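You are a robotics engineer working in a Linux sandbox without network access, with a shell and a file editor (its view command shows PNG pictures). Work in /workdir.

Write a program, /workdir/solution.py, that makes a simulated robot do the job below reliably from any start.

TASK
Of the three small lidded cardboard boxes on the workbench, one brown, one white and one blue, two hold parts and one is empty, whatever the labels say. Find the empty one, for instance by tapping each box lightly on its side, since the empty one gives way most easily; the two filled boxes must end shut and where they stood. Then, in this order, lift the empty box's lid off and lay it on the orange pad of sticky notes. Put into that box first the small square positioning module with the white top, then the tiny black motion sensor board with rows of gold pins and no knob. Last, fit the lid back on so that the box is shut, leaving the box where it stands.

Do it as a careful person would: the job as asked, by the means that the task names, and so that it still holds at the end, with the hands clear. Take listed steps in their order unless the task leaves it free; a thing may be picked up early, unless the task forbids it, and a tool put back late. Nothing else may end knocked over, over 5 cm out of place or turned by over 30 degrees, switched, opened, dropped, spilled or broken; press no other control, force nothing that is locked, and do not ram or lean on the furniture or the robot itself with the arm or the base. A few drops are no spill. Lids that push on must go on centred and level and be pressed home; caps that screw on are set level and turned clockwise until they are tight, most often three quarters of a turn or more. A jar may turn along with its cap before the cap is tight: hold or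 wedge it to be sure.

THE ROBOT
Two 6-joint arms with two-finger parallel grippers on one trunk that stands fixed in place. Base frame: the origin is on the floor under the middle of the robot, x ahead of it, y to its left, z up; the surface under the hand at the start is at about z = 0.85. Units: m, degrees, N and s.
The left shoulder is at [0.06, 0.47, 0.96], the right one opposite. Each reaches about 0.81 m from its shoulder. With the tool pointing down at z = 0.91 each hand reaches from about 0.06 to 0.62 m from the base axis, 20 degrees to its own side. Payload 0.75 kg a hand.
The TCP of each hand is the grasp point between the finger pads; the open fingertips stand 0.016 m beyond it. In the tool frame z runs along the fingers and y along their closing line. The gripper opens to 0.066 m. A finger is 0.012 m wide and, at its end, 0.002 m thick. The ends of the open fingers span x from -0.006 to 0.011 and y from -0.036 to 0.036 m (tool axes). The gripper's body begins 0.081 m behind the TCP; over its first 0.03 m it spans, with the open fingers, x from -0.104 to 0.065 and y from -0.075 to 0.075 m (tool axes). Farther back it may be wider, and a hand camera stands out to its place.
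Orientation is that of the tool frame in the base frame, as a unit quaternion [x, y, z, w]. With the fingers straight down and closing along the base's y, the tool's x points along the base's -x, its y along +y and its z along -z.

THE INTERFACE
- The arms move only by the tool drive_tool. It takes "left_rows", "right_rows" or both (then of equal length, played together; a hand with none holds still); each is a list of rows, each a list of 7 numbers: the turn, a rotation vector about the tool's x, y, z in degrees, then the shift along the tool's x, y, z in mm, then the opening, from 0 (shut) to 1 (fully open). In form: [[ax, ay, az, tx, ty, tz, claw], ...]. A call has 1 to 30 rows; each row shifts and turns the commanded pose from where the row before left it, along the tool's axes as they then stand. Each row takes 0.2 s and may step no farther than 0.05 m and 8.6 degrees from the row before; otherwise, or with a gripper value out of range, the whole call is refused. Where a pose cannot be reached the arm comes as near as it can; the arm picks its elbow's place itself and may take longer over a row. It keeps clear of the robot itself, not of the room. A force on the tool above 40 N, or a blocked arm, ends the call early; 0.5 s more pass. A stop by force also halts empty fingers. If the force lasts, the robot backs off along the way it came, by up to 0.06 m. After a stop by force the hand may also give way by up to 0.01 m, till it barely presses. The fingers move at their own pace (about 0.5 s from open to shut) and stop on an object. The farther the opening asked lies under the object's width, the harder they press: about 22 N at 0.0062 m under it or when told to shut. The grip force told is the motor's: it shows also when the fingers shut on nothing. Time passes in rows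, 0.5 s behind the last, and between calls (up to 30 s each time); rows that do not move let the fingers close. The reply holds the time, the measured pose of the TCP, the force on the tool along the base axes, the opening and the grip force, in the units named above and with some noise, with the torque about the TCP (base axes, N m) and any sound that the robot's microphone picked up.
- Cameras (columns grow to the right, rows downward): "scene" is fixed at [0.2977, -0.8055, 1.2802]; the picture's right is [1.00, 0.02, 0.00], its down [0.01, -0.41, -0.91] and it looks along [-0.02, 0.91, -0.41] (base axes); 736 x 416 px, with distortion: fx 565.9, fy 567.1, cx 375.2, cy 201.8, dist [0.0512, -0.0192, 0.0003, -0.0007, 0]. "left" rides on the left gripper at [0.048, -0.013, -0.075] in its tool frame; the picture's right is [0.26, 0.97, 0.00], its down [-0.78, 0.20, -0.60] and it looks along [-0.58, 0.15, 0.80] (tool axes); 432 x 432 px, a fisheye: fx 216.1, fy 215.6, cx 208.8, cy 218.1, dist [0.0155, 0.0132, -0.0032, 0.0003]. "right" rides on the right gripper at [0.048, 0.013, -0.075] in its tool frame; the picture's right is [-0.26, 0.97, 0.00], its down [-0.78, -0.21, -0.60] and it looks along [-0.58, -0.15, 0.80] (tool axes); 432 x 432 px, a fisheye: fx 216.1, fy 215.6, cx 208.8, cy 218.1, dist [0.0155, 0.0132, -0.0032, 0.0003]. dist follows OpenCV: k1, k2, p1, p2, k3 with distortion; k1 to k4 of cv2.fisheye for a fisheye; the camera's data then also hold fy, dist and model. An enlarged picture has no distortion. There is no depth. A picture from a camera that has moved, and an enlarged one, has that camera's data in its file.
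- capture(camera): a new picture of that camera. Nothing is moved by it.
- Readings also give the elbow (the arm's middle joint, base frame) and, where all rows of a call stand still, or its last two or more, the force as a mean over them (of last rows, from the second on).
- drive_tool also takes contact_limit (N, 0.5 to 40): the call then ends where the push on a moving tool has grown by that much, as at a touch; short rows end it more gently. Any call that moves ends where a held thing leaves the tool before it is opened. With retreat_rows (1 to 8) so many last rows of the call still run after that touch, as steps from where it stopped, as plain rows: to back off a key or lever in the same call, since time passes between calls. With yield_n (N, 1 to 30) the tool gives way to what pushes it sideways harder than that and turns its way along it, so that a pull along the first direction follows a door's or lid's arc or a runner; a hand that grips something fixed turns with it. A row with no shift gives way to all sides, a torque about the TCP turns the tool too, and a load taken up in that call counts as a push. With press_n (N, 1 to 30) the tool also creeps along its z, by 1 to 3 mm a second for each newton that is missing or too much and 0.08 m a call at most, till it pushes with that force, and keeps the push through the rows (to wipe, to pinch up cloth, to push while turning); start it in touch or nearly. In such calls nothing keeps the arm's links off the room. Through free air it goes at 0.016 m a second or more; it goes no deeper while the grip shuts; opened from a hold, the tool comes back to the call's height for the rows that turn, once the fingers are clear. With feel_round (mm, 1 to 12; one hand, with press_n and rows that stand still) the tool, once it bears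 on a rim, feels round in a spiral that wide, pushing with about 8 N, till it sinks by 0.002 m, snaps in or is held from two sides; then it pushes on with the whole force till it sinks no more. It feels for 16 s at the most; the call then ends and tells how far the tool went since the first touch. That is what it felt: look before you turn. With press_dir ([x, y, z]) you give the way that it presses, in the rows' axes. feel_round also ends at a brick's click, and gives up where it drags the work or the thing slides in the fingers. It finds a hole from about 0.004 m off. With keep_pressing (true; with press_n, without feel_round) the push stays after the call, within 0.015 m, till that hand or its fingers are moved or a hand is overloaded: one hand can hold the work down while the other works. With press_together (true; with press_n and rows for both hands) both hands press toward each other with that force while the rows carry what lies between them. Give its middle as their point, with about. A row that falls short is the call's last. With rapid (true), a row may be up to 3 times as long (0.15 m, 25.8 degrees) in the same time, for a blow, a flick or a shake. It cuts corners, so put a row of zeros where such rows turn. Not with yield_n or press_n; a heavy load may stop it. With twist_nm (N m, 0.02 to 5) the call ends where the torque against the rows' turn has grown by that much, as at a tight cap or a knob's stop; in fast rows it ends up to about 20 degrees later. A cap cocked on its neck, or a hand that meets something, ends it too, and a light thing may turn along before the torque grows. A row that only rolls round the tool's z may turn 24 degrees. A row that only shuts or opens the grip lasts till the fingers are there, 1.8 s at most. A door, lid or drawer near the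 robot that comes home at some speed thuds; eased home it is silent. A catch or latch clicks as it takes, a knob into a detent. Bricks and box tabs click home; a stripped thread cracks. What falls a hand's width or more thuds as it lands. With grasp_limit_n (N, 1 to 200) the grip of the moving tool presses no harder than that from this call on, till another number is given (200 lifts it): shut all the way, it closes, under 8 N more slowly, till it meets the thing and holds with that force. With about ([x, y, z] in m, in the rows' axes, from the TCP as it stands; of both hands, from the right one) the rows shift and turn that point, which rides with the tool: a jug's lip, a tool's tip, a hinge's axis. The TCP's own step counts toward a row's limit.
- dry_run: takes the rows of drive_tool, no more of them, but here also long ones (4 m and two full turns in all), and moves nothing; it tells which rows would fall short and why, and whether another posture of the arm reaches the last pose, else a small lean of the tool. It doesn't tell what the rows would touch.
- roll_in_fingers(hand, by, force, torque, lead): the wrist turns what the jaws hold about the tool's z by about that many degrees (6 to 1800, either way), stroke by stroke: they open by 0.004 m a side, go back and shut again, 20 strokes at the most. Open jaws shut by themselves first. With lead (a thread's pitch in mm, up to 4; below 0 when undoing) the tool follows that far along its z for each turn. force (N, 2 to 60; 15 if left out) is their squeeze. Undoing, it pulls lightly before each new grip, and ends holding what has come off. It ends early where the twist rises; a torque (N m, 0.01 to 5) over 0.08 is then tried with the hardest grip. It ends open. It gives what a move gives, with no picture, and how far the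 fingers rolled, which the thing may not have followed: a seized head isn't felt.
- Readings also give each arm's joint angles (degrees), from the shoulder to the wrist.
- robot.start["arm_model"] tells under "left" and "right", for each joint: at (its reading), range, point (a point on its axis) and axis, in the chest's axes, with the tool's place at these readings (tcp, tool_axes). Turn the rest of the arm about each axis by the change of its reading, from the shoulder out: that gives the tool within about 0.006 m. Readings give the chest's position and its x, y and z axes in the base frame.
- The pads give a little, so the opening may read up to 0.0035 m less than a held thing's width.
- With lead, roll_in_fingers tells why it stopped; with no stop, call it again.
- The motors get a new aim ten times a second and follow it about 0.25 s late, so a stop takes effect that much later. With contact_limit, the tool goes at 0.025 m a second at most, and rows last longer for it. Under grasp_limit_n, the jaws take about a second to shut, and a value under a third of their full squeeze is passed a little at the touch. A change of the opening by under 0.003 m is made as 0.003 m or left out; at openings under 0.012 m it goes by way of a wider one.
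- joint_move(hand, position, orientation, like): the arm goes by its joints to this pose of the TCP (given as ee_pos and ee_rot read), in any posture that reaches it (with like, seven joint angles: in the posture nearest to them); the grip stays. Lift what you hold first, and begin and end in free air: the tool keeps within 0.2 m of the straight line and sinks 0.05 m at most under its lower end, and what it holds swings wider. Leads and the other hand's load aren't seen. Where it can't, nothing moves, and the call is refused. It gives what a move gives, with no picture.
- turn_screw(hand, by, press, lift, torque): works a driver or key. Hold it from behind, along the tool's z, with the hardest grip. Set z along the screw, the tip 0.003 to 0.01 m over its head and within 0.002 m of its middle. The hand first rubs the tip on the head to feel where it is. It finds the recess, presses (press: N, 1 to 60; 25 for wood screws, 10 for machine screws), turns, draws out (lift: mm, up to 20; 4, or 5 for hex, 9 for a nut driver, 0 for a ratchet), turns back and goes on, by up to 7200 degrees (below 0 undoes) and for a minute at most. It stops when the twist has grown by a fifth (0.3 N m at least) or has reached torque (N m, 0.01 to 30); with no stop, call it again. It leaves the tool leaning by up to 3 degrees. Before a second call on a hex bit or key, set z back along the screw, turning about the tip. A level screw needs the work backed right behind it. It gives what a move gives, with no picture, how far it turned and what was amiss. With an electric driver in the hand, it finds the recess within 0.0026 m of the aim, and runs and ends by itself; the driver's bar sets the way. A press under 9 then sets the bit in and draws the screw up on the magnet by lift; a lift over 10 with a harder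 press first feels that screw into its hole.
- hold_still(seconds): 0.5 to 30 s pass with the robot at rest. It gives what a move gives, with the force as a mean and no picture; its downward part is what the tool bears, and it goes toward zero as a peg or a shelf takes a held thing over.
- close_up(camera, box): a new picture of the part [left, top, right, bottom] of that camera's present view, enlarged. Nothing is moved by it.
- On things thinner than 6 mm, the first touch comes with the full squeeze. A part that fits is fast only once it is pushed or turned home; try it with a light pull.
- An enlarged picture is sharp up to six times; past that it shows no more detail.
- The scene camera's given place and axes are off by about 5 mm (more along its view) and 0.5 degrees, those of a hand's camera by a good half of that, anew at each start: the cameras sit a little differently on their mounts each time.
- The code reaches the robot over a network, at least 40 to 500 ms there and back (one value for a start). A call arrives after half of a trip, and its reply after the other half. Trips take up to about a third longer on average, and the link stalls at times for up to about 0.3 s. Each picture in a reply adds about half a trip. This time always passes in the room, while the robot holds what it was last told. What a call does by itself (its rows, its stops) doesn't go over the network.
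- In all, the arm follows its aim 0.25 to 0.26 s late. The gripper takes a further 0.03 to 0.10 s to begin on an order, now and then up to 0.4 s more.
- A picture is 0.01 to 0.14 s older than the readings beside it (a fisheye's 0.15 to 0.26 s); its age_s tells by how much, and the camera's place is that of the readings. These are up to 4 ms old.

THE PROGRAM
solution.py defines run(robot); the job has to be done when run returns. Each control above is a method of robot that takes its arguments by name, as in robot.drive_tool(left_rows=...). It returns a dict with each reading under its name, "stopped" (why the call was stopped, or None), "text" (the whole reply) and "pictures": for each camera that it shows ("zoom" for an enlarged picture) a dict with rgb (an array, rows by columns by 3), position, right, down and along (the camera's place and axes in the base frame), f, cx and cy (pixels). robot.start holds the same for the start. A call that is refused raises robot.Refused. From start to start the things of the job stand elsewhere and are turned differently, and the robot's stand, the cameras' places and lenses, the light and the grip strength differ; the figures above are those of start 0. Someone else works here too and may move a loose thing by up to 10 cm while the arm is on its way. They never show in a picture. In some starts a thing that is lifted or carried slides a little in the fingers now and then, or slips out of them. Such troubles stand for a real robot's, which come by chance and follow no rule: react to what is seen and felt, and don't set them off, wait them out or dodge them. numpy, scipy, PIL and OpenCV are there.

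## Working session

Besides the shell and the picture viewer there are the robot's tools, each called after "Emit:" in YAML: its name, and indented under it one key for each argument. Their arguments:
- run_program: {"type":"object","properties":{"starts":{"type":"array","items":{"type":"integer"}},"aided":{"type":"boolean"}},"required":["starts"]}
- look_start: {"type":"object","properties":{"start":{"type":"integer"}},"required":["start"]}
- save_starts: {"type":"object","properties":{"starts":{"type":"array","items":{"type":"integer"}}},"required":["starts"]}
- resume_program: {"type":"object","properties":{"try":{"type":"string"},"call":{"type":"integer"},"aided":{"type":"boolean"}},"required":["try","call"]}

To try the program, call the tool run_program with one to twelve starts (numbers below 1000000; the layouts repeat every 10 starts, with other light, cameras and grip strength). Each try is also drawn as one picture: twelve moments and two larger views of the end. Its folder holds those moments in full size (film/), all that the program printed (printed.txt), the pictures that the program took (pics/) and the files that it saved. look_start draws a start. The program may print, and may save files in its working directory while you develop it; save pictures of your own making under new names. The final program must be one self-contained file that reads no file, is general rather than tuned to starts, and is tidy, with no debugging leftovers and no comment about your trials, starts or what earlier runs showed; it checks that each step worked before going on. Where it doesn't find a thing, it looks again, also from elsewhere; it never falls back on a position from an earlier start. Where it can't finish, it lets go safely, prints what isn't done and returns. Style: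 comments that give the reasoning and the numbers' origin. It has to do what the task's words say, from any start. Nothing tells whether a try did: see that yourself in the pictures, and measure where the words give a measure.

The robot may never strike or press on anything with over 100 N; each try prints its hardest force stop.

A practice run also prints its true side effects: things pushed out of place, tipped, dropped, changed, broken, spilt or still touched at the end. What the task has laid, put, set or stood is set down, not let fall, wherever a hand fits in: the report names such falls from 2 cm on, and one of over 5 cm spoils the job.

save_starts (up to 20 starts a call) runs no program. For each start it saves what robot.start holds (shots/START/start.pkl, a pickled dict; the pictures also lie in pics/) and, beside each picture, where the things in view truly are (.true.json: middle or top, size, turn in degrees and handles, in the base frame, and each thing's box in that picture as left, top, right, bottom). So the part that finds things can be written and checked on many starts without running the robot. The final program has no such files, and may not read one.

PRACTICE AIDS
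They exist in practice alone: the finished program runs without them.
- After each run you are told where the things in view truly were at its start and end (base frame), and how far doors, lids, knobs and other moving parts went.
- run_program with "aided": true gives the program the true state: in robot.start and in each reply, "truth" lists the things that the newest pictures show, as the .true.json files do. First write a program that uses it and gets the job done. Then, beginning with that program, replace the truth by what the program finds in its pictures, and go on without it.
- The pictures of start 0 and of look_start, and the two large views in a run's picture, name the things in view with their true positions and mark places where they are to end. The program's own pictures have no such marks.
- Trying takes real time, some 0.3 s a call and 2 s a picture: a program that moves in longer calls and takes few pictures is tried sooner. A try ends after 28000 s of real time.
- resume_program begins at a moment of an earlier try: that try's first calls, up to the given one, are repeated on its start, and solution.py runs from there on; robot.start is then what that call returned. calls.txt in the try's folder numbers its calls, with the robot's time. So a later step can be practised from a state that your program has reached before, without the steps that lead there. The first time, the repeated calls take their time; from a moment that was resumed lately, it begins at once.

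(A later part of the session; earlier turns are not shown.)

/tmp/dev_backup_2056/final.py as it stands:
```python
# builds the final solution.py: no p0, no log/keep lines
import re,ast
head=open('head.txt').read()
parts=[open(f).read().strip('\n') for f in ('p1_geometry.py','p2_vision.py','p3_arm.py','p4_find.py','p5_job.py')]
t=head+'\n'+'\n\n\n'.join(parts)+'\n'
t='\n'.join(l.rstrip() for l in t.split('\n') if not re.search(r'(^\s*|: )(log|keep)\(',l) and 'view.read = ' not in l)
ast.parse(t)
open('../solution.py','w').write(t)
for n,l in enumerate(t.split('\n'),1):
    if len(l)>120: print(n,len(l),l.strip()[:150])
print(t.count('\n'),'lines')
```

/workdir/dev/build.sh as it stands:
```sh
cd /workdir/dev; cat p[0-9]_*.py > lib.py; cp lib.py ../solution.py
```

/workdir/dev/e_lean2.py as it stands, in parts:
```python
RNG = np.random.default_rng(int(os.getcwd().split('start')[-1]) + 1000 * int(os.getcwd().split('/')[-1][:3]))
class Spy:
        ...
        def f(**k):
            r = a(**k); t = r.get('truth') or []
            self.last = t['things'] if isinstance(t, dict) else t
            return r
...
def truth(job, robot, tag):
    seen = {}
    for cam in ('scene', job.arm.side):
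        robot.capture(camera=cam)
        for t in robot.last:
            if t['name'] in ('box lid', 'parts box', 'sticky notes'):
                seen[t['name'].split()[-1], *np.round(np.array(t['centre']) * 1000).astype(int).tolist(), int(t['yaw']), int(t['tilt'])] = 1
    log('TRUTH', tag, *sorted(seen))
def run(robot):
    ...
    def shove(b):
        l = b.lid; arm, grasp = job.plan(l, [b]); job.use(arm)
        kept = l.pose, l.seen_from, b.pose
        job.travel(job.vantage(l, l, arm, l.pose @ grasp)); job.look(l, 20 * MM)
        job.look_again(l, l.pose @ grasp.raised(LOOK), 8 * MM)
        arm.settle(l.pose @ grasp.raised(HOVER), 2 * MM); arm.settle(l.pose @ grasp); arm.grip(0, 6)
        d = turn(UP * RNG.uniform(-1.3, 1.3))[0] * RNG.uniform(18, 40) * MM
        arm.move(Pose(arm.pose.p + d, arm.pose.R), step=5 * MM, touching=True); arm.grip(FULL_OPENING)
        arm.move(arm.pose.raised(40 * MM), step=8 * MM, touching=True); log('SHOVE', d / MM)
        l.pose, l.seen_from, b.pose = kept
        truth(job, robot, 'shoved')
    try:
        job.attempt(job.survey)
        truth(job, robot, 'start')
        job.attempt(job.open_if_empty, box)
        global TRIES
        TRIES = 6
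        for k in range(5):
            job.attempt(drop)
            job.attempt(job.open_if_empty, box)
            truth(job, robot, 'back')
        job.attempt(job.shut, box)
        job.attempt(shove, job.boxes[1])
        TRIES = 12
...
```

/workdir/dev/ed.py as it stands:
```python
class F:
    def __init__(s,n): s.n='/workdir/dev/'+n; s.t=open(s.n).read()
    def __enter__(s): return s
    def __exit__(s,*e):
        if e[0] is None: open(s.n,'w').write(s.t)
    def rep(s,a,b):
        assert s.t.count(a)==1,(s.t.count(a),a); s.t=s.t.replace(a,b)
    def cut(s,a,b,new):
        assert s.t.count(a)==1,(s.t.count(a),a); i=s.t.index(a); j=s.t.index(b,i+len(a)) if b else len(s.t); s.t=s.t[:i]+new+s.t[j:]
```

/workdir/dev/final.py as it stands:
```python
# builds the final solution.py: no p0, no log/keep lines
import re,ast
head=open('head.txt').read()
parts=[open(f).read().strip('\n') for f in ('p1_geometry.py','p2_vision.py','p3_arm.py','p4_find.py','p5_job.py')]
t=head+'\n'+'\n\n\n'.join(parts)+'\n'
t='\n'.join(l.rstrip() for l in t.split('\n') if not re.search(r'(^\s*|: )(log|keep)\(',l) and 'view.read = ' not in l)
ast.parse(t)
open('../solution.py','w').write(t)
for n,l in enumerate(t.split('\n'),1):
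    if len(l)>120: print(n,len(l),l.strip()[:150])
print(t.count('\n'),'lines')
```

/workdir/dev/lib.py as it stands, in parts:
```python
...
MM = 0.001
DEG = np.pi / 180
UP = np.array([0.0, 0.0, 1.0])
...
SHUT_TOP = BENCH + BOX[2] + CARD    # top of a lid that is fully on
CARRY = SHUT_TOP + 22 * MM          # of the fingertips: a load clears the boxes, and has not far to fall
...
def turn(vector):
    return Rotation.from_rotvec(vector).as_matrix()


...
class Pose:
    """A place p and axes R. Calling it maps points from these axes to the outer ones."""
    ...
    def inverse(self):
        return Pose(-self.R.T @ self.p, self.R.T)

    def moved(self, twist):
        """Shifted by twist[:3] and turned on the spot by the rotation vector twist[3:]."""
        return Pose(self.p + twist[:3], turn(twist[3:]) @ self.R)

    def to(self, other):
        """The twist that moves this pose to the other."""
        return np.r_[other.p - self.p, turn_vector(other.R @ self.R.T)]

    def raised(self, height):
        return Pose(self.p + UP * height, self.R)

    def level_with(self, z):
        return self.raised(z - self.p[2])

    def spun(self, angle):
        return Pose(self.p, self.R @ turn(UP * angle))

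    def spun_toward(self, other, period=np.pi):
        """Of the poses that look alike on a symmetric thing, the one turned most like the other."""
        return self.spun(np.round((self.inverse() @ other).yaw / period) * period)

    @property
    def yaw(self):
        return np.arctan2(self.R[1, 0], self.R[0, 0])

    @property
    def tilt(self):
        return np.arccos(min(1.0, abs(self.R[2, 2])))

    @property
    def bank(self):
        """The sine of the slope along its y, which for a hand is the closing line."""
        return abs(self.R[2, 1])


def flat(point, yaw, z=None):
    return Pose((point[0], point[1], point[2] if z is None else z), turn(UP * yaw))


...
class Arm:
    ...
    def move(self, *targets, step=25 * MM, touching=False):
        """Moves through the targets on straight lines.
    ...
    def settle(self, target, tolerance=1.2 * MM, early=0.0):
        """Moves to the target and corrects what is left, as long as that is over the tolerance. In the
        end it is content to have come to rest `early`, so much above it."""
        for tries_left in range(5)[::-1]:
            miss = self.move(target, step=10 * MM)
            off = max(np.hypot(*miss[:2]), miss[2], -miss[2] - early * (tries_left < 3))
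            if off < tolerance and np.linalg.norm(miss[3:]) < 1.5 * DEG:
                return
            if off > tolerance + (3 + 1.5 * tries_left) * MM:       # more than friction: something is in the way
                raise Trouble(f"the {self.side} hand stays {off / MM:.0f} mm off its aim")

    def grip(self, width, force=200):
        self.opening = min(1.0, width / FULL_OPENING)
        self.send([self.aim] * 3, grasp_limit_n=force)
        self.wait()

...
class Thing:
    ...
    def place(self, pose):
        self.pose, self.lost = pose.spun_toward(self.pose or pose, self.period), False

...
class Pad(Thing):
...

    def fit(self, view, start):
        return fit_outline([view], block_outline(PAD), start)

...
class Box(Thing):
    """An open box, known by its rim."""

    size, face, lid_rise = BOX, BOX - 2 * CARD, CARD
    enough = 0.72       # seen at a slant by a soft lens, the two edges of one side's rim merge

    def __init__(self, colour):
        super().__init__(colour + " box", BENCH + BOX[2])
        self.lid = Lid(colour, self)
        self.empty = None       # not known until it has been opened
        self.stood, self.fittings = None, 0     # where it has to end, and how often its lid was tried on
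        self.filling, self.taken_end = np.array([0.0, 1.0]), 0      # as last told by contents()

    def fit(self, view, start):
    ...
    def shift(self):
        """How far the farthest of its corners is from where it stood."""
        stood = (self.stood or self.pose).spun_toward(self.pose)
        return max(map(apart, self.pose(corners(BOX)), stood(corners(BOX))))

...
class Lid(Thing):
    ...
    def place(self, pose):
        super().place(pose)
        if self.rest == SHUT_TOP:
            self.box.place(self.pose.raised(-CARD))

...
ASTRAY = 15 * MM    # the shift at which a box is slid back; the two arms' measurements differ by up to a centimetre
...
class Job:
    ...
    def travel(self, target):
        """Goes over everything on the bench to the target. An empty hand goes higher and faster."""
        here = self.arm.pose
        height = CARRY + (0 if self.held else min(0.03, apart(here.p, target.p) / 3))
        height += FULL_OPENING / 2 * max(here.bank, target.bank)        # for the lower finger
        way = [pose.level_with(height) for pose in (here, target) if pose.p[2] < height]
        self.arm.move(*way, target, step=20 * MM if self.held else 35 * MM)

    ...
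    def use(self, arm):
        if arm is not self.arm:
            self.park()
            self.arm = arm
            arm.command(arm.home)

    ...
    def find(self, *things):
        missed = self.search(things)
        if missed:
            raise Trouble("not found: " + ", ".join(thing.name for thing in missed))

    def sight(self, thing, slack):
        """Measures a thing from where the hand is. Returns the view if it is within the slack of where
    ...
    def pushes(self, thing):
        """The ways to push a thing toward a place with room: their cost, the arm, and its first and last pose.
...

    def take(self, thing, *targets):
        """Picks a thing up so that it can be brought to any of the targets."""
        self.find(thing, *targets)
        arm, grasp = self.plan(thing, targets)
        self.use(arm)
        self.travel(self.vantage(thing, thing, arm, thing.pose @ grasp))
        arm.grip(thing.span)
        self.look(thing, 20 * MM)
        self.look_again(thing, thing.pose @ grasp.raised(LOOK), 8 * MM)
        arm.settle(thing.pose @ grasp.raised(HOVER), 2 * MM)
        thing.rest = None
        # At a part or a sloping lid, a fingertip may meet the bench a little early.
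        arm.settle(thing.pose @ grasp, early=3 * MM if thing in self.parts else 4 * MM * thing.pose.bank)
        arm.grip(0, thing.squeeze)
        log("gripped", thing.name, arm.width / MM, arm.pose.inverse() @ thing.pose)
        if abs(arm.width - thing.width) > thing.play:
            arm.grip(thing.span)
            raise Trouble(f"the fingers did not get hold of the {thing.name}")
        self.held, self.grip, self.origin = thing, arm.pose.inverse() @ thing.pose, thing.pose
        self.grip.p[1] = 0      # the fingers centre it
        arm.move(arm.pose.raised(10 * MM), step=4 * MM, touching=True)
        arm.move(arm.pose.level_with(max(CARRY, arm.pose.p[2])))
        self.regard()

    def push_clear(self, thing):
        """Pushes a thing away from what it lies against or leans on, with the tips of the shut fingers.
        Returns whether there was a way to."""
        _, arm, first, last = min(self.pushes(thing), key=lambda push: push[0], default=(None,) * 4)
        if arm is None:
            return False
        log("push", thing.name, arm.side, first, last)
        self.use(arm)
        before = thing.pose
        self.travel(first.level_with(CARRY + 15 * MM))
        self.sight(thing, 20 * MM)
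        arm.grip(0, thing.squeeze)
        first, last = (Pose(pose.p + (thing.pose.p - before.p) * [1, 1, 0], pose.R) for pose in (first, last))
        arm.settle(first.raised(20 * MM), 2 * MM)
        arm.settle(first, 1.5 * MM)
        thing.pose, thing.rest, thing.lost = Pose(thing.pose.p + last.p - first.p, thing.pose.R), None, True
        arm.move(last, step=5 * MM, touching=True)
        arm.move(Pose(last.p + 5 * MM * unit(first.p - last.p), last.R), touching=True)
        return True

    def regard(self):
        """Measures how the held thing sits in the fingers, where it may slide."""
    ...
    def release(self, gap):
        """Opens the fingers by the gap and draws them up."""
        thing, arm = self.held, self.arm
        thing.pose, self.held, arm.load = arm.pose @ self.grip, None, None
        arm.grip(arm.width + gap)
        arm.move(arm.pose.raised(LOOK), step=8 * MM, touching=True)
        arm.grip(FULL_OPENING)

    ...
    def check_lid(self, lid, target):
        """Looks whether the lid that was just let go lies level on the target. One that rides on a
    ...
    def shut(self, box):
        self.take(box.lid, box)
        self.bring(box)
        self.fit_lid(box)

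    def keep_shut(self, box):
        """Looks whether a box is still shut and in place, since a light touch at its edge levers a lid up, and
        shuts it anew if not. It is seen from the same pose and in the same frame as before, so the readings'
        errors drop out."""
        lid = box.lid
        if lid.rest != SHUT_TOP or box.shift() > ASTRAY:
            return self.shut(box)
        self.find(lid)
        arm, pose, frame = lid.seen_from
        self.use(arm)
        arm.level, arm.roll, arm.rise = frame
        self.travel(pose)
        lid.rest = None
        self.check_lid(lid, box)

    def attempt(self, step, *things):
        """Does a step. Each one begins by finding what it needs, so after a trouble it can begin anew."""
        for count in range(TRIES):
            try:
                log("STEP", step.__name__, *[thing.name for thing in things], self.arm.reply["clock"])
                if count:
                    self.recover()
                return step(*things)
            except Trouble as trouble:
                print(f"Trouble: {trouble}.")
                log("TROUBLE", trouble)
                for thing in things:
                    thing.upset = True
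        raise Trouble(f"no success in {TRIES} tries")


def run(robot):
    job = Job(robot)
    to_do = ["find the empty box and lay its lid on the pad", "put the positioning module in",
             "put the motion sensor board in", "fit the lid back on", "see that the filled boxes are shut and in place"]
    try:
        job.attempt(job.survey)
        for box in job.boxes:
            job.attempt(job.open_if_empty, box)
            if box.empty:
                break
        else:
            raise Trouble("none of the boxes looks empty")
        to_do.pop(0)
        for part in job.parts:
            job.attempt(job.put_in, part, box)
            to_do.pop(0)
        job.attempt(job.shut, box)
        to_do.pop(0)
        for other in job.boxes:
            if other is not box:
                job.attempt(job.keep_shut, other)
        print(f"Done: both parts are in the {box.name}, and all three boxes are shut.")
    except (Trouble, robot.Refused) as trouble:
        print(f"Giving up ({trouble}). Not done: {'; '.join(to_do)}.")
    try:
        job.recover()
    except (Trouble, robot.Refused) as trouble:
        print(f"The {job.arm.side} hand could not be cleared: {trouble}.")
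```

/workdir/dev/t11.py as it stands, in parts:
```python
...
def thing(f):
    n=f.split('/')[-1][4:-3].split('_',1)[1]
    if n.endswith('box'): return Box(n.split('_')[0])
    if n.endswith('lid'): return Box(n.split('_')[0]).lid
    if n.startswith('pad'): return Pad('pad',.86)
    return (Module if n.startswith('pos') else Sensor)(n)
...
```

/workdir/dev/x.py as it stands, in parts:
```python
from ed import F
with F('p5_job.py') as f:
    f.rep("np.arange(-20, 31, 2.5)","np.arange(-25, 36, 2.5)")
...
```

View /workdir/dev/m1.png

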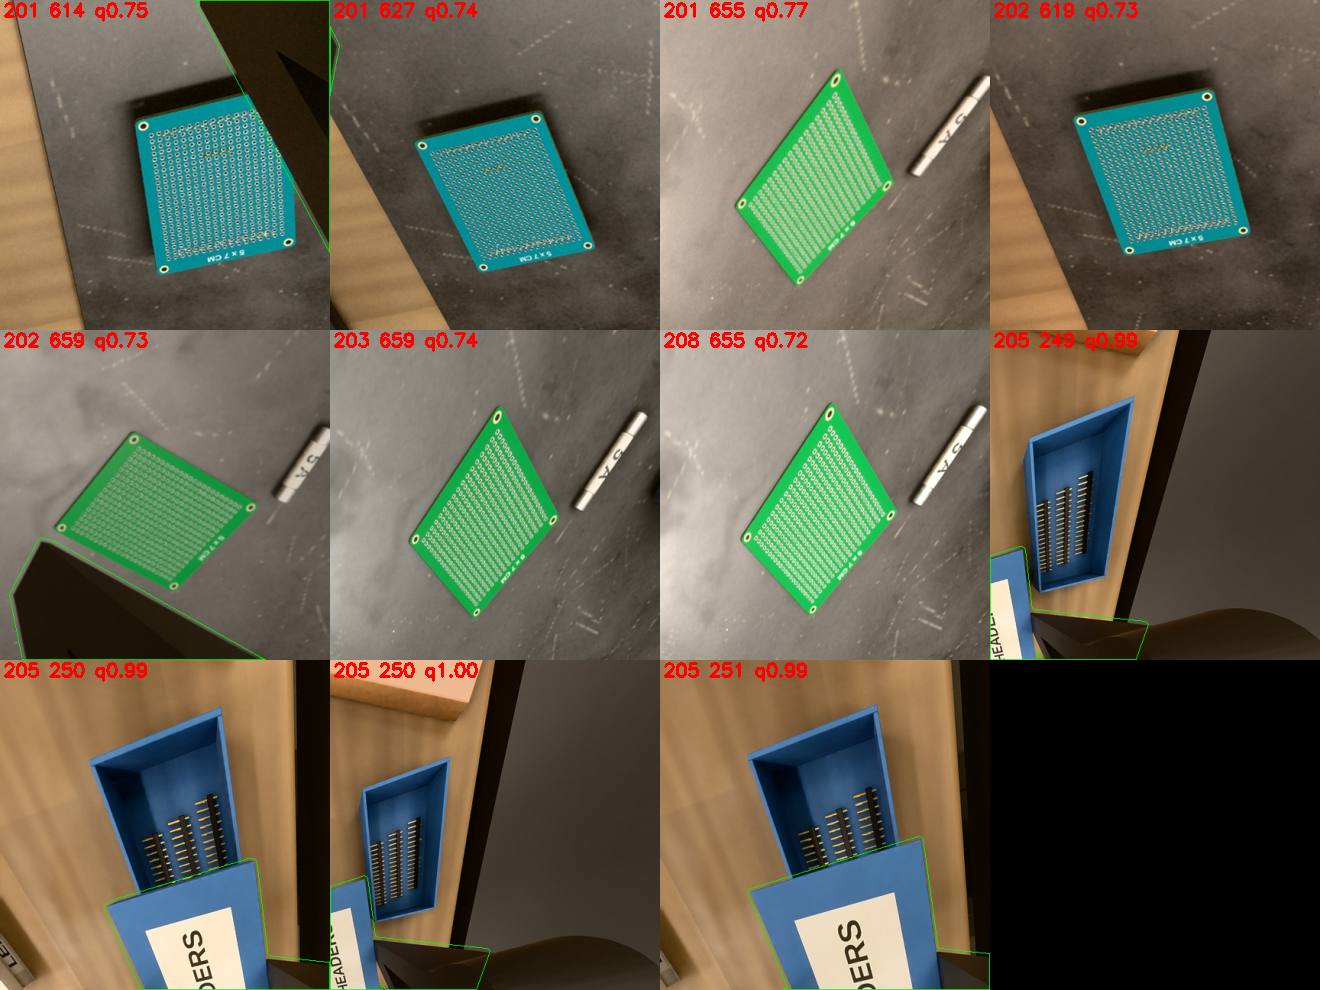

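```bash
cd /workdir/dev && python3 - <<'EOF'
from ed import F
with F('p4_find.py') as f:
    f.rep('''    enough = 0.72       # seen at a slant by a soft lens, the two edges of one side's rim merge
''','')
    f.rep('''    def fit(self, view, start):
        # It stands level;''','''    @property
    def enough(self):
        """Seen at a slant by a soft lens, the two edges of one side's rim merge. A search asks for more,
        since a perforated board of the box's size shows up to 83 % of its edges."""
        return 0.9 if self.lost else 0.72

    def fit(self, view, start):
        # It stands level;''')
with F('p5_job.py') as f:
    f.rep('''    def take(self, thing, *targets):
        """Picks a thing up so that it can be brought to any of the targets."""
''','''    def seize(self, thing, *targets):
        """Grips a thing so that it can be brought to any of the targets."""
''')
    f.rep('''        arm.move(arm.pose.raised(10 * MM), step=4 * MM, touching=True)
        arm.move(arm.pose.level_with(max(CARRY, arm.pose.p[2])))
        self.regard()
''','''
    def take(self, thing, *targets):
        self.seize(thing, *targets)
        self.arm.move(self.arm.pose.raised(10 * MM), step=4 * MM, touching=True)
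        self.arm.move(self.arm.pose.level_with(max(CARRY, self.arm.pose.p[2])))
        self.regard()
''')
    f.rep('''        Returns whether there was a way to."""
        _, arm, first, last = min(self.pushes(thing), key=lambda push: push[0], default=(None,) * 4)
        if arm is None:
''','''        Returns whether there was a way to; for the lid of a shut box there is none."""
        _, arm, first, last = min(self.pushes(thing), key=lambda push: push[0], default=(None,) * 4)
        if arm is None or thing.rest == SHUT_TOP:
''')
    f.cut('''    def keep_shut(self, box):''','''    def attempt(self''','''    def slide_back(self, box):
        """Slides a shut box back to where it stood, by its lid."""
        self.seize(box.lid, box)
        box.place(box.stood)
        seat = box.pose.raised(box.lid_rise).spun_toward(box.lid.pose)
        self.arm.move(seat @ self.grip.inverse(), step=5 * MM, touching=True)
        self.release(14 * MM)
        self.check_lid(box.lid, box)

    def keep_shut(self, box):
        """Looks whether a box is still shut and in place, and puts it right if not; a light touch at a lid's
        edge levers it up. It is seen from the same pose and in the same frame as before, so the readings'
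        errors drop out."""
        lid = box.lid
        if lid.rest != SHUT_TOP:
            return self.shut(box)
        if box.shift() > ASTRAY:
            return self.slide_back(box)
        self.find(lid)
        arm, pose, frame = lid.seen_from
        self.use(arm)
        arm.level, arm.roll, arm.rise = frame
        self.travel(pose)
        lid.rest = None
        if not self.sight(lid, 12 * MM) and lid.pose.tilt < 12 * DEG and lid.pose.p[2] > SHUT_TOP - 4 * MM:
            box.place(flat(lid.pose.p, lid.pose.yaw, box.rest))     # lying so, it has moved along with its box
        self.check_lid(lid, box)

''')
t=open('e_lean2.py').read()
t=t.replace('range(5)','range(0)').replace('''        job.attempt(job.open_if_empty, box)
        global TRIES''','''        global TRIES''').replace('''        job.attempt(job.shut, box)
        job.attempt(shove, job.boxes[1])
        TRIES = 12
        for other in job.boxes[1:]:
            job.attempt(job.keep_shut, other)
''','''        for other in job.boxes[1:] + job.boxes[1:2]:
            job.attempt(shove, other)
            job.attempt(job.keep_shut, other)
            truth(job, robot, 'back')
''').replace("d = turn(UP * RNG.uniform(-1.3, 1.3))[0] * RNG.uniform(18, 40) * MM","d = turn(UP * RNG.uniform(-1.3, 1.3))[0] * RNG.uniform(10, 45) * MM").replace("arm.move(Pose(arm.pose.p + d, arm.pose.R)","arm.move(arm.pose.moved(np.r_[d, UP * RNG.uniform(-15, 15) * DEG])")
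open('e_shove.py','w').write(t)
EOF
sh build.sh; cat lib.py e_shove.py > ../solution.py; tail -22 e_shove.py
```

```text
        d = turn(UP * RNG.uniform(-1.3, 1.3))[0] * RNG.uniform(10, 45) * MM
        arm.move(arm.pose.moved(np.r_[d, UP * RNG.uniform(-15, 15) * DEG]), step=5 * MM, touching=True); arm.grip(FULL_OPENING)
        arm.move(arm.pose.raised(40 * MM), step=8 * MM, touching=True); log('SHOVE', d / MM)
        l.pose, l.seen_from, b.pose = kept
        truth(job, robot, 'shoved')
    try:
        job.attempt(job.survey)
        truth(job, robot, 'start')
        global TRIES
        TRIES = 6
        for k in range(0):
            job.attempt(drop)
            job.attempt(job.open_if_empty, box)
            truth(job, robot, 'back')
        for other in job.boxes[1:] + job.boxes[1:2]:
            job.attempt(shove, other)
            job.attempt(job.keep_shut, other)
            truth(job, robot, 'back')
        truth(job, robot, 'end'); print("Done")
    except (Trouble, robot.Refused) as trouble:
        print("Giving up", trouble)
    job.recover()
```

Emit:
run_program:
  starts: [201,202,203,208]
  aided: true

```text
start 201: the program ran to its end; ended at 428 s after 305 calls; force stops 0; side effects: none; picture: runs/084_start201/film.png
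truly, at the start (base frame, m): box lid middle [0.38, 0.039, 0.869], turned -90.0 degrees; sticky notes middle [0.293, -0.118, 0.855], turned 144.0 degrees; positioning module middle [0.432, 0.132, 0.853], turned -139.0 degrees; parts box middle [0.38, 0.039, 0.861], turned -90.0 degrees; motion sensor board middle [0.378, -0.123, 0.856], turned 39.0 degrees; box lid middle [0.28, 0.199, 0.869], turned -90.0 degrees; parts box middle [0.28, 0.199, 0.861], turned -90.0 degrees; box lid middle [0.25, 0.039, 0.869], turned -90.0 degrees; parts box middle [0.25, 0.039, 0.861], turned -90.0 degrees; red lead middle [0.503, 0.095, 0.865]; black lead middle [0.499, -0.083, 0.864]; encoder knob middle [0.509, -0.031, 0.875], turned to 0.0 degrees (shut 0.0, open 360.0); rotary encoder middle [0.513, -0.031, 0.859], turned -87.0 degrees; display module middle [0.513, 0.016, 0.854], turned -88.0 degrees; protective film middle [0.513, 0.012, 0.86], turned -88.0 degrees; servo lead middle [0.561, -0.118, 0.856]
truly, at the end (base frame, m): box lid middle [0.38, 0.039, 0.869], turned -90.0 degrees; sticky notes middle [0.293, -0.118, 0.855], turned 144.0 degrees; positioning module middle [0.432, 0.132, 0.853], turned -139.0 degrees; parts box middle [0.38, 0.039, 0.861], turned -90.0 degrees; motion sensor board middle [0.378, -0.123, 0.856], turned 39.0 degrees; box lid middle [0.281, 0.202, 0.869], turned -92.0 degrees; parts box middle [0.281, 0.203, 0.861], turned -92.0 degrees; brass tip cleaner middle [0.56, -0.56, 0.863], turned -90.0 degrees; solder wire middle [0.538, -0.652, 0.876]; soldering iron middle [0.629, -0.475, 0.891], turned 0.0 degrees; iron cord middle [0.551, -0.632, 0.857]; solder spool middle [0.57, -0.655, 0.888], turned to -0.0 degrees (shut 0.0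, open 360.0); solder reel stand middle [0.57, -0.655, 0.874], turned -90.0 degrees; header board middle [0.63, -0.345, 0.858], turned -90.0 degrees; servo plug middle [0.573, -0.236, 0.853], turned 0.0 degrees; iron rest middle [0.657, -0.475, 0.876], turned -90.0 degrees
truly, parts that move: encoder knob turns from 0 (shut) to 360 (open) degrees: 0 at the start, 0 to 0 on the way, 0 at the end; solder spool turns from 0 (shut) to 360 (open) degrees: -0 at the start, -0 to -0 on the way, -0 at the end; plus contact spring slides from 0 (shut) to 2 (open) mm: -0 at the start, -0 to -0 on the way, -0 at the end; servo tester switch turns from -12 (shut) to 12 (open) degrees: -12 at the start, -12 to -12 on the way, -12 at the end; servo tester dial turns from -90 (shut) to 90 (open) degrees: 0 at the start, 0 to 0 on the way, 0 at the end; meter dial turns from -60 (shut) to 60 (open) degrees: -60 at the start, -60 to -60 on the way, -60 at the end
Trouble: the blue box is 17 mm from where it stood.
Trouble: the brown box is 16 mm from where it stood.
Trouble: the blue box is 40 mm from where it stood.
Done

start 202: the program ran to its end; ended at 541 s after 353 calls; force stops 0; side effects: none; picture: runs/084_start202/film.png
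truly, at the start (base frame, m): 
truly, at the end (base frame, m): box lid middle [0.38, -0.039, 0.869], turned -90.0 degrees; sticky notes middle [0.312, -0.309, 0.855], turned 141.0 degrees; positioning module middle [0.434, -0.06, 0.853], turned 85.0 degrees; parts box middle [0.38, -0.039, 0.861], turned -90.0 degrees; motion sensor board middle [0.426, -0.271, 0.856], turned 142.0 degrees; probe lead middle [0.542, 0.524, 0.857]; brass tip cleaner middle [0.56, -0.51, 0.863], turned -90.0 degrees; solder wire middle [0.538, -0.602, 0.876]; iron cord middle [0.551, -0.582, 0.857]; solder spool middle [0.57, -0.605, 0.888], turned to -0.0 degrees (shut 0.0, open 360.0); box lid middle [0.278, 0.122, 0.869], turned -90.0 degrees; soldering iron middle [0.629, -0.425, 0.891], turned 0.0 degrees; parts box middle [0.279, 0.123, 0.861], turned -90.0 degrees; probe lead middle [0.61, 0.495, 0.86]; solder reel stand middle [0.57, -0.605, 0.874], turned -90.0 degrees; test probe middle [0.615, 0.365, 0.857], turned -90.0 degrees
truly, parts that move: solder spool turns from 0 (shut) to 360 (open) degrees: -0 at the start, -0 to -0 on the way, -0 at the end; servo tester switch turns from -12 (shut) to 12 (open) degrees: -12 at the start, -12 to -12 on the way, -12 at the end; servo tester dial turns from -90 (shut) to 90 (open) degrees: 0 at the start, 0 to 0 on the way, 0 at the end; encoder knob turns from 0 (shut) to 360 (open) degrees: 0 at the start, 0 to 0 on the way, 0 at the end
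Trouble: the blue box is 34 mm from where it stood.
Trouble: the brown box is 31 mm from where it stood.
Trouble: the blue box is 46 mm from where it stood.
Done

start 203: the program ran to its end; ended at 434 s after 286 calls; force stops 0; side effects: none; picture: runs/084_start203/film.png
truly, at the start (base frame, m): box lid middle [0.38, 0.044, 0.869], turned -90.0 degrees; sticky notes middle [0.256, -0.132, 0.855], turned -22.0 degrees; positioning module middle [0.328, 0.102, 0.853], turned 42.0 degrees; parts box middle [0.38, 0.044, 0.861], turned -90.0 degrees; motion sensor board middle [0.392, -0.116, 0.856], turned -65.0 degrees; box lid middle [0.25, 0.044, 0.869], turned -90.0 degrees; box lid middle [0.28, 0.204, 0.869], turned -90.0 degrees; parts box middle [0.25, 0.044, 0.861], turned -90.0 degrees; parts box middle [0.28, 0.204, 0.861], turned -90.0 degrees; black lead middle [0.499, -0.083, 0.864]; encoder knob middle [0.509, -0.031, 0.875], turned to 0.0 degrees (shut 0.0, open 360.0); rotary encoder middle [0.513, -0.031, 0.859], turned -87.0 degrees; red lead middle [0.503, 0.095, 0.865]; charger board middle [0.516, -0.01, 0.854], turned -89.0 degrees; protective film middle [0.513, 0.012, 0.86], turned -88.0 degrees; display module middle [0.513, 0.016, 0.854], turned -88.0 degrees
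truly, at the end (base frame, m): box lid middle [0.38, 0.044, 0.869], turned -90.0 degrees; sticky notes middle [0.256, -0.132, 0.855], turned -22.0 degrees; positioning module middle [0.328, 0.102, 0.853], turned 42.0 degrees; parts box middle [0.38, 0.044, 0.861], turned -90.0 degrees; motion sensor board middle [0.392, -0.116, 0.856], turned -65.0 degrees; box lid middle [0.281, 0.204, 0.869], turned -91.0 degrees; parts box middle [0.282, 0.203, 0.861], turned -91.0 degrees; brass tip cleaner middle [0.56, -0.56, 0.863], turned -90.0 degrees; solder wire middle [0.538, -0.652, 0.876]; soldering iron middle [0.629, -0.475, 0.891], turned 0.0 degrees; iron cord middle [0.552, -0.632, 0.857]; solder spool middle [0.57, -0.655, 0.888], turned to -0.0 degrees (shut 0.0, open 360.0); solder reel stand middle [0.57, -0.655, 0.874], turned -90.0 degrees; header board middle [0.63, -0.345, 0.858], turned -90.0 degrees; iron rest middle [0.657, -0.475, 0.876], turned -90.0 degrees
truly, parts that move: encoder knob turns from 0 (shut) to 360 (open) degrees: 0 at the start, 0 to 0 on the way, 0 at the end; solder spool turns from 0 (shut) to 360 (open) degrees: -0 at the start, -0 to -0 on the way, -0 at the end
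Trouble: the blue box is 33 mm from where it stood.
Trouble: the brown box is 50 mm from where it stood.
Trouble: the blue box is 35 mm from where it stood.
Done

start 208: the program ran to its end; ended at 429 s after 280 calls; force stops 0; side effects: none; picture: runs/084_start208/film.png
truly, at the start (base frame, m): 
truly, at the end (base frame, m): box lid middle [0.38, 0.195, 0.869], turned -90.0 degrees; sticky notes middle [0.293, 0.091, 0.855], turned -40.0 degrees; positioning module middle [0.418, 0.274, 0.853], turned 63.0 degrees; parts box middle [0.38, 0.195, 0.861], turned -90.0 degrees; motion sensor board middle [0.433, 0.158, 0.856], turned -56.0 degrees; box lid middle [0.283, 0.354, 0.869], turned -91.0 degrees; parts box middle [0.284, 0.355, 0.861], turned -92.0 degrees; box lid middle [0.252, 0.194, 0.869], turned -92.0 degrees; parts box middle [0.253, 0.195, 0.861], turned -92.0 degrees; brass tip cleaner middle [0.56, -0.56, 0.863], turned -90.0 degrees; solder wire middle [0.538, -0.652, 0.876]; soldering iron middle [0.629, -0.475, 0.891], turned 0.0 degrees; iron cord middle [0.551, -0.632, 0.857]; solder spool middle [0.57, -0.655, 0.888], turned to -0.0 degrees (shut 0.0, open 360.0); solder reel stand middle [0.57, -0.655, 0.874], turned -90.0 degrees; header board middle [0.63, -0.345, 0.858], turned -90.0 degrees
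truly, parts that move: solder spool turns from 0 (shut) to 360 (open) degrees: -0 at the start, -0 to -0 on the way, -0 at the end; encoder knob turns from 0 (shut) to 360 (open) degrees: 0 at the start, 0 to 0 on the way, 0 at the end; servo tester switch turns from -12 (shut) to 12 (open) degrees: -12 at the start, -12 to -12 on the way, -12 at the end; servo tester dial turns from -90 (shut) to 90 (open) degrees: 0 at the start, 0 to 0 on the way, 0 at the end
Trouble: the blue box is 34 mm from where it stood.
Trouble: the brown box is 27 mm from where it stood.
Trouble: the blue box is 18 mm from where it stood.
Done
```

```bash
cd /workdir/dev && ls -la | head -80 && python3 final.py && wc -l ../solution.py
```

```text
total 5728
drwxr-xr-x 3 agent agent    4096 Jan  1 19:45 .
drwxr-xr-x 7 agent agent    4096 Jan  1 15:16 ..
-rw-r--r-- 1 agent agent     149 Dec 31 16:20 L.sh
-rw-r--r-- 1 agent agent     409 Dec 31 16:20 M.sh
-rw-r--r-- 1 agent agent     412 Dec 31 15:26 N.sh
drwxr-xr-x 2 agent agent    4096 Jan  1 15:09 __pycache__
-rw-r--r-- 1 agent agent     409 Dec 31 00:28 a1.py
-rw-r--r-- 1 agent agent     205 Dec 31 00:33 a2.py
-rw-r--r-- 1 agent agent    2638 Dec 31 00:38 a3.py
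-rw-r--r-- 1 agent agent    3438 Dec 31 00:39 a4.py
-rw-r--r-- 1 agent agent    4429 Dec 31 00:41 a5.py
-rw-r--r-- 1 agent agent     869 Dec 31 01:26 a6.py
-rw-r--r-- 1 agent agent      68 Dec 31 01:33 build.sh
-rw-r--r-- 1 agent agent    3049 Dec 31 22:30 ch.py
-rw-r--r-- 1 agent agent     782 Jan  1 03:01 chk.py
-rw-r--r-- 1 agent agent   18659 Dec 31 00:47 core.py
-rw-r--r-- 1 agent agent     978 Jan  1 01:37 e_ajar.py
-rw-r--r-- 1 agent agent    1086 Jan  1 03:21 e_ajar2.py
-rw-r--r-- 1 agent agent     347 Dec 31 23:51 e_at.py
-rw-r--r-- 1 agent agent     959 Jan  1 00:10 e_back.py
-rw-r--r-- 1 agent agent    1253 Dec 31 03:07 e_ctl.py
-rw-r--r-- 1 agent agent    2261 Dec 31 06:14 e_drop.py
-rw-r--r-- 1 agent agent    1638 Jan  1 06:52 e_drop2.py
-rw-r--r-- 1 agent agent    2075 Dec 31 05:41 e_fit.py
-rw-r--r-- 1 agent agent    2609 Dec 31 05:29 e_fit2.py
-rw-r--r-- 1 agent agent    1387 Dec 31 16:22 e_flip.py
-rw-r--r-- 1 agent agent    2432 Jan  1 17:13 e_lean.py
-rw-r--r-- 1 agent agent    3238 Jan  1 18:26 e_lean2.py
-rw-r--r-- 1 agent agent     115 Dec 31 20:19 e_order.py
-rw-r--r-- 1 agent agent     794 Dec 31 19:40 e_peek.py
-rw-r--r-- 1 agent agent    1143 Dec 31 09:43 e_play.py
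-rw-r--r-- 1 agent agent     745 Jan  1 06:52 e_res205.py
-rw-r--r-- 1 agent agent     741 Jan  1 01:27 e_res234.py
-rw-r--r-- 1 agent agent     753 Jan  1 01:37 e_res234b.py
-rw-r--r-- 1 agent agent     746 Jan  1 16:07 e_res275.py
-rw-r--r-- 1 agent agent    3217 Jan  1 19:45 e_shove.py
-rw-r--r-- 1 agent agent     951 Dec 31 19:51 e_step.py
-rw-r--r-- 1 agent agent    1219 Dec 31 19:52 e_step2.py
-rw-r--r-- 1 agent agent    1018 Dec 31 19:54 e_step3.py
-rw-r--r-- 1 agent agent     850 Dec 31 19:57 e_step4.py
-rw-r--r-- 1 agent agent     428 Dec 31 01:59 ed.py
-rw-r--r-- 1 agent agent    2216 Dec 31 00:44 ex.py
-rw-r--r-- 1 agent agent    1740 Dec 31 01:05 ex2.py
-rw-r--r-- 1 agent agent     541 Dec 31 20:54 final.py
-rw-r--r-- 1 agent agent   78082 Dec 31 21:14 final_056.py
-rw-r--r-- 1 agent agent   79034 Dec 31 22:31 final_057.py
-rw-r--r-- 1 agent agent   79609 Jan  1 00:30 final_065.py
-rw-r--r-- 1 agent agent   80978 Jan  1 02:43 final_071.py
-rw-r--r-- 1 agent agent   81741 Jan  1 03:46 final_075.py
-rw-r--r-- 1 agent agent   82470 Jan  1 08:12 final_079.py
-rw-r--r-- 1 agent agent     812 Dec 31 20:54 head.txt
-rw-r--r-- 1 agent agent    1154 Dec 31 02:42 j.py
-rw-r--r-- 1 agent agent    1549 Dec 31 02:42 j2.py
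-rw-r--r-- 1 agent agent    1541 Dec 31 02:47 j3.py
-rw-r--r-- 1 agent agent     696 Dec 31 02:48 j4.py
-rw-r--r-- 1 agent agent    1316 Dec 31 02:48 j5.py
-rw-r--r-- 1 agent agent     456 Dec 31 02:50 j6.py
-rw-r--r-- 1 agent agent     529 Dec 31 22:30 last.py
-rw-r--r-- 1 agent agent     562 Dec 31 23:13 last2.py
-rw-r--r-- 1 agent agent     686 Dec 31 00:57 lay.py
-rw-r--r-- 1 agent agent   86982 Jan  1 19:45 lib.py
-rw-r--r-- 1 agent agent   82852 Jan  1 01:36 lib_old.py
-rw-r--r-- 1 agent agent 1717580 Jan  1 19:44 m1.png
-rw-r--r-- 1 agent agent 2160793 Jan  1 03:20 m2.png
-rw-r--r-- 1 agent agent     643 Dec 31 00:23 mont.py
-rw-r--r-- 1 agent agent    1097 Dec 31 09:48 ov.py
-rw-r--r-- 1 agent agent    1013 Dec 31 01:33 p0_dev.py
-rw-r--r-- 1 agent agent    4316 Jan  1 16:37 p1_geometry.py
-rw-r--r-- 1 agent agent   10582 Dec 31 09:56 p2_vision.py
-rw-r--r-- 1 agent agent   15832 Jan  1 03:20 p3_arm.071
-rw-r--r-- 1 agent agent   15961 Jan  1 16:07 p3_arm.079
-rw-r--r-- 1 agent agent   15245 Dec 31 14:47 p3_arm.bak
-rw-r--r-- 1 agent agent   16109 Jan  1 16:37 p3_arm.py
-rw-r--r-- 1 agent agent   21871 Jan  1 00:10 p4_find.057
-rw-r--r-- 1 agent agent   22072 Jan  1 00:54 p4_find.065
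-rw-r--r-- 1 agent agent   22586 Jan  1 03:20 p4_find.071
-rw-r--r-- 1 agent agent   22726 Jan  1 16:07 p4_find.079
-rw-r--r-- 1 agent agent   17557 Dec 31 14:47 p4_find.bak
1218 121 if (pose(BODY)[:, 2].min() > SHUT_TOP + AMPLE and arm.reaches(thing.pose @ grasp.raised(LOOK), spare=10 * MM)
1565 lines
1565 ../solution.py
```

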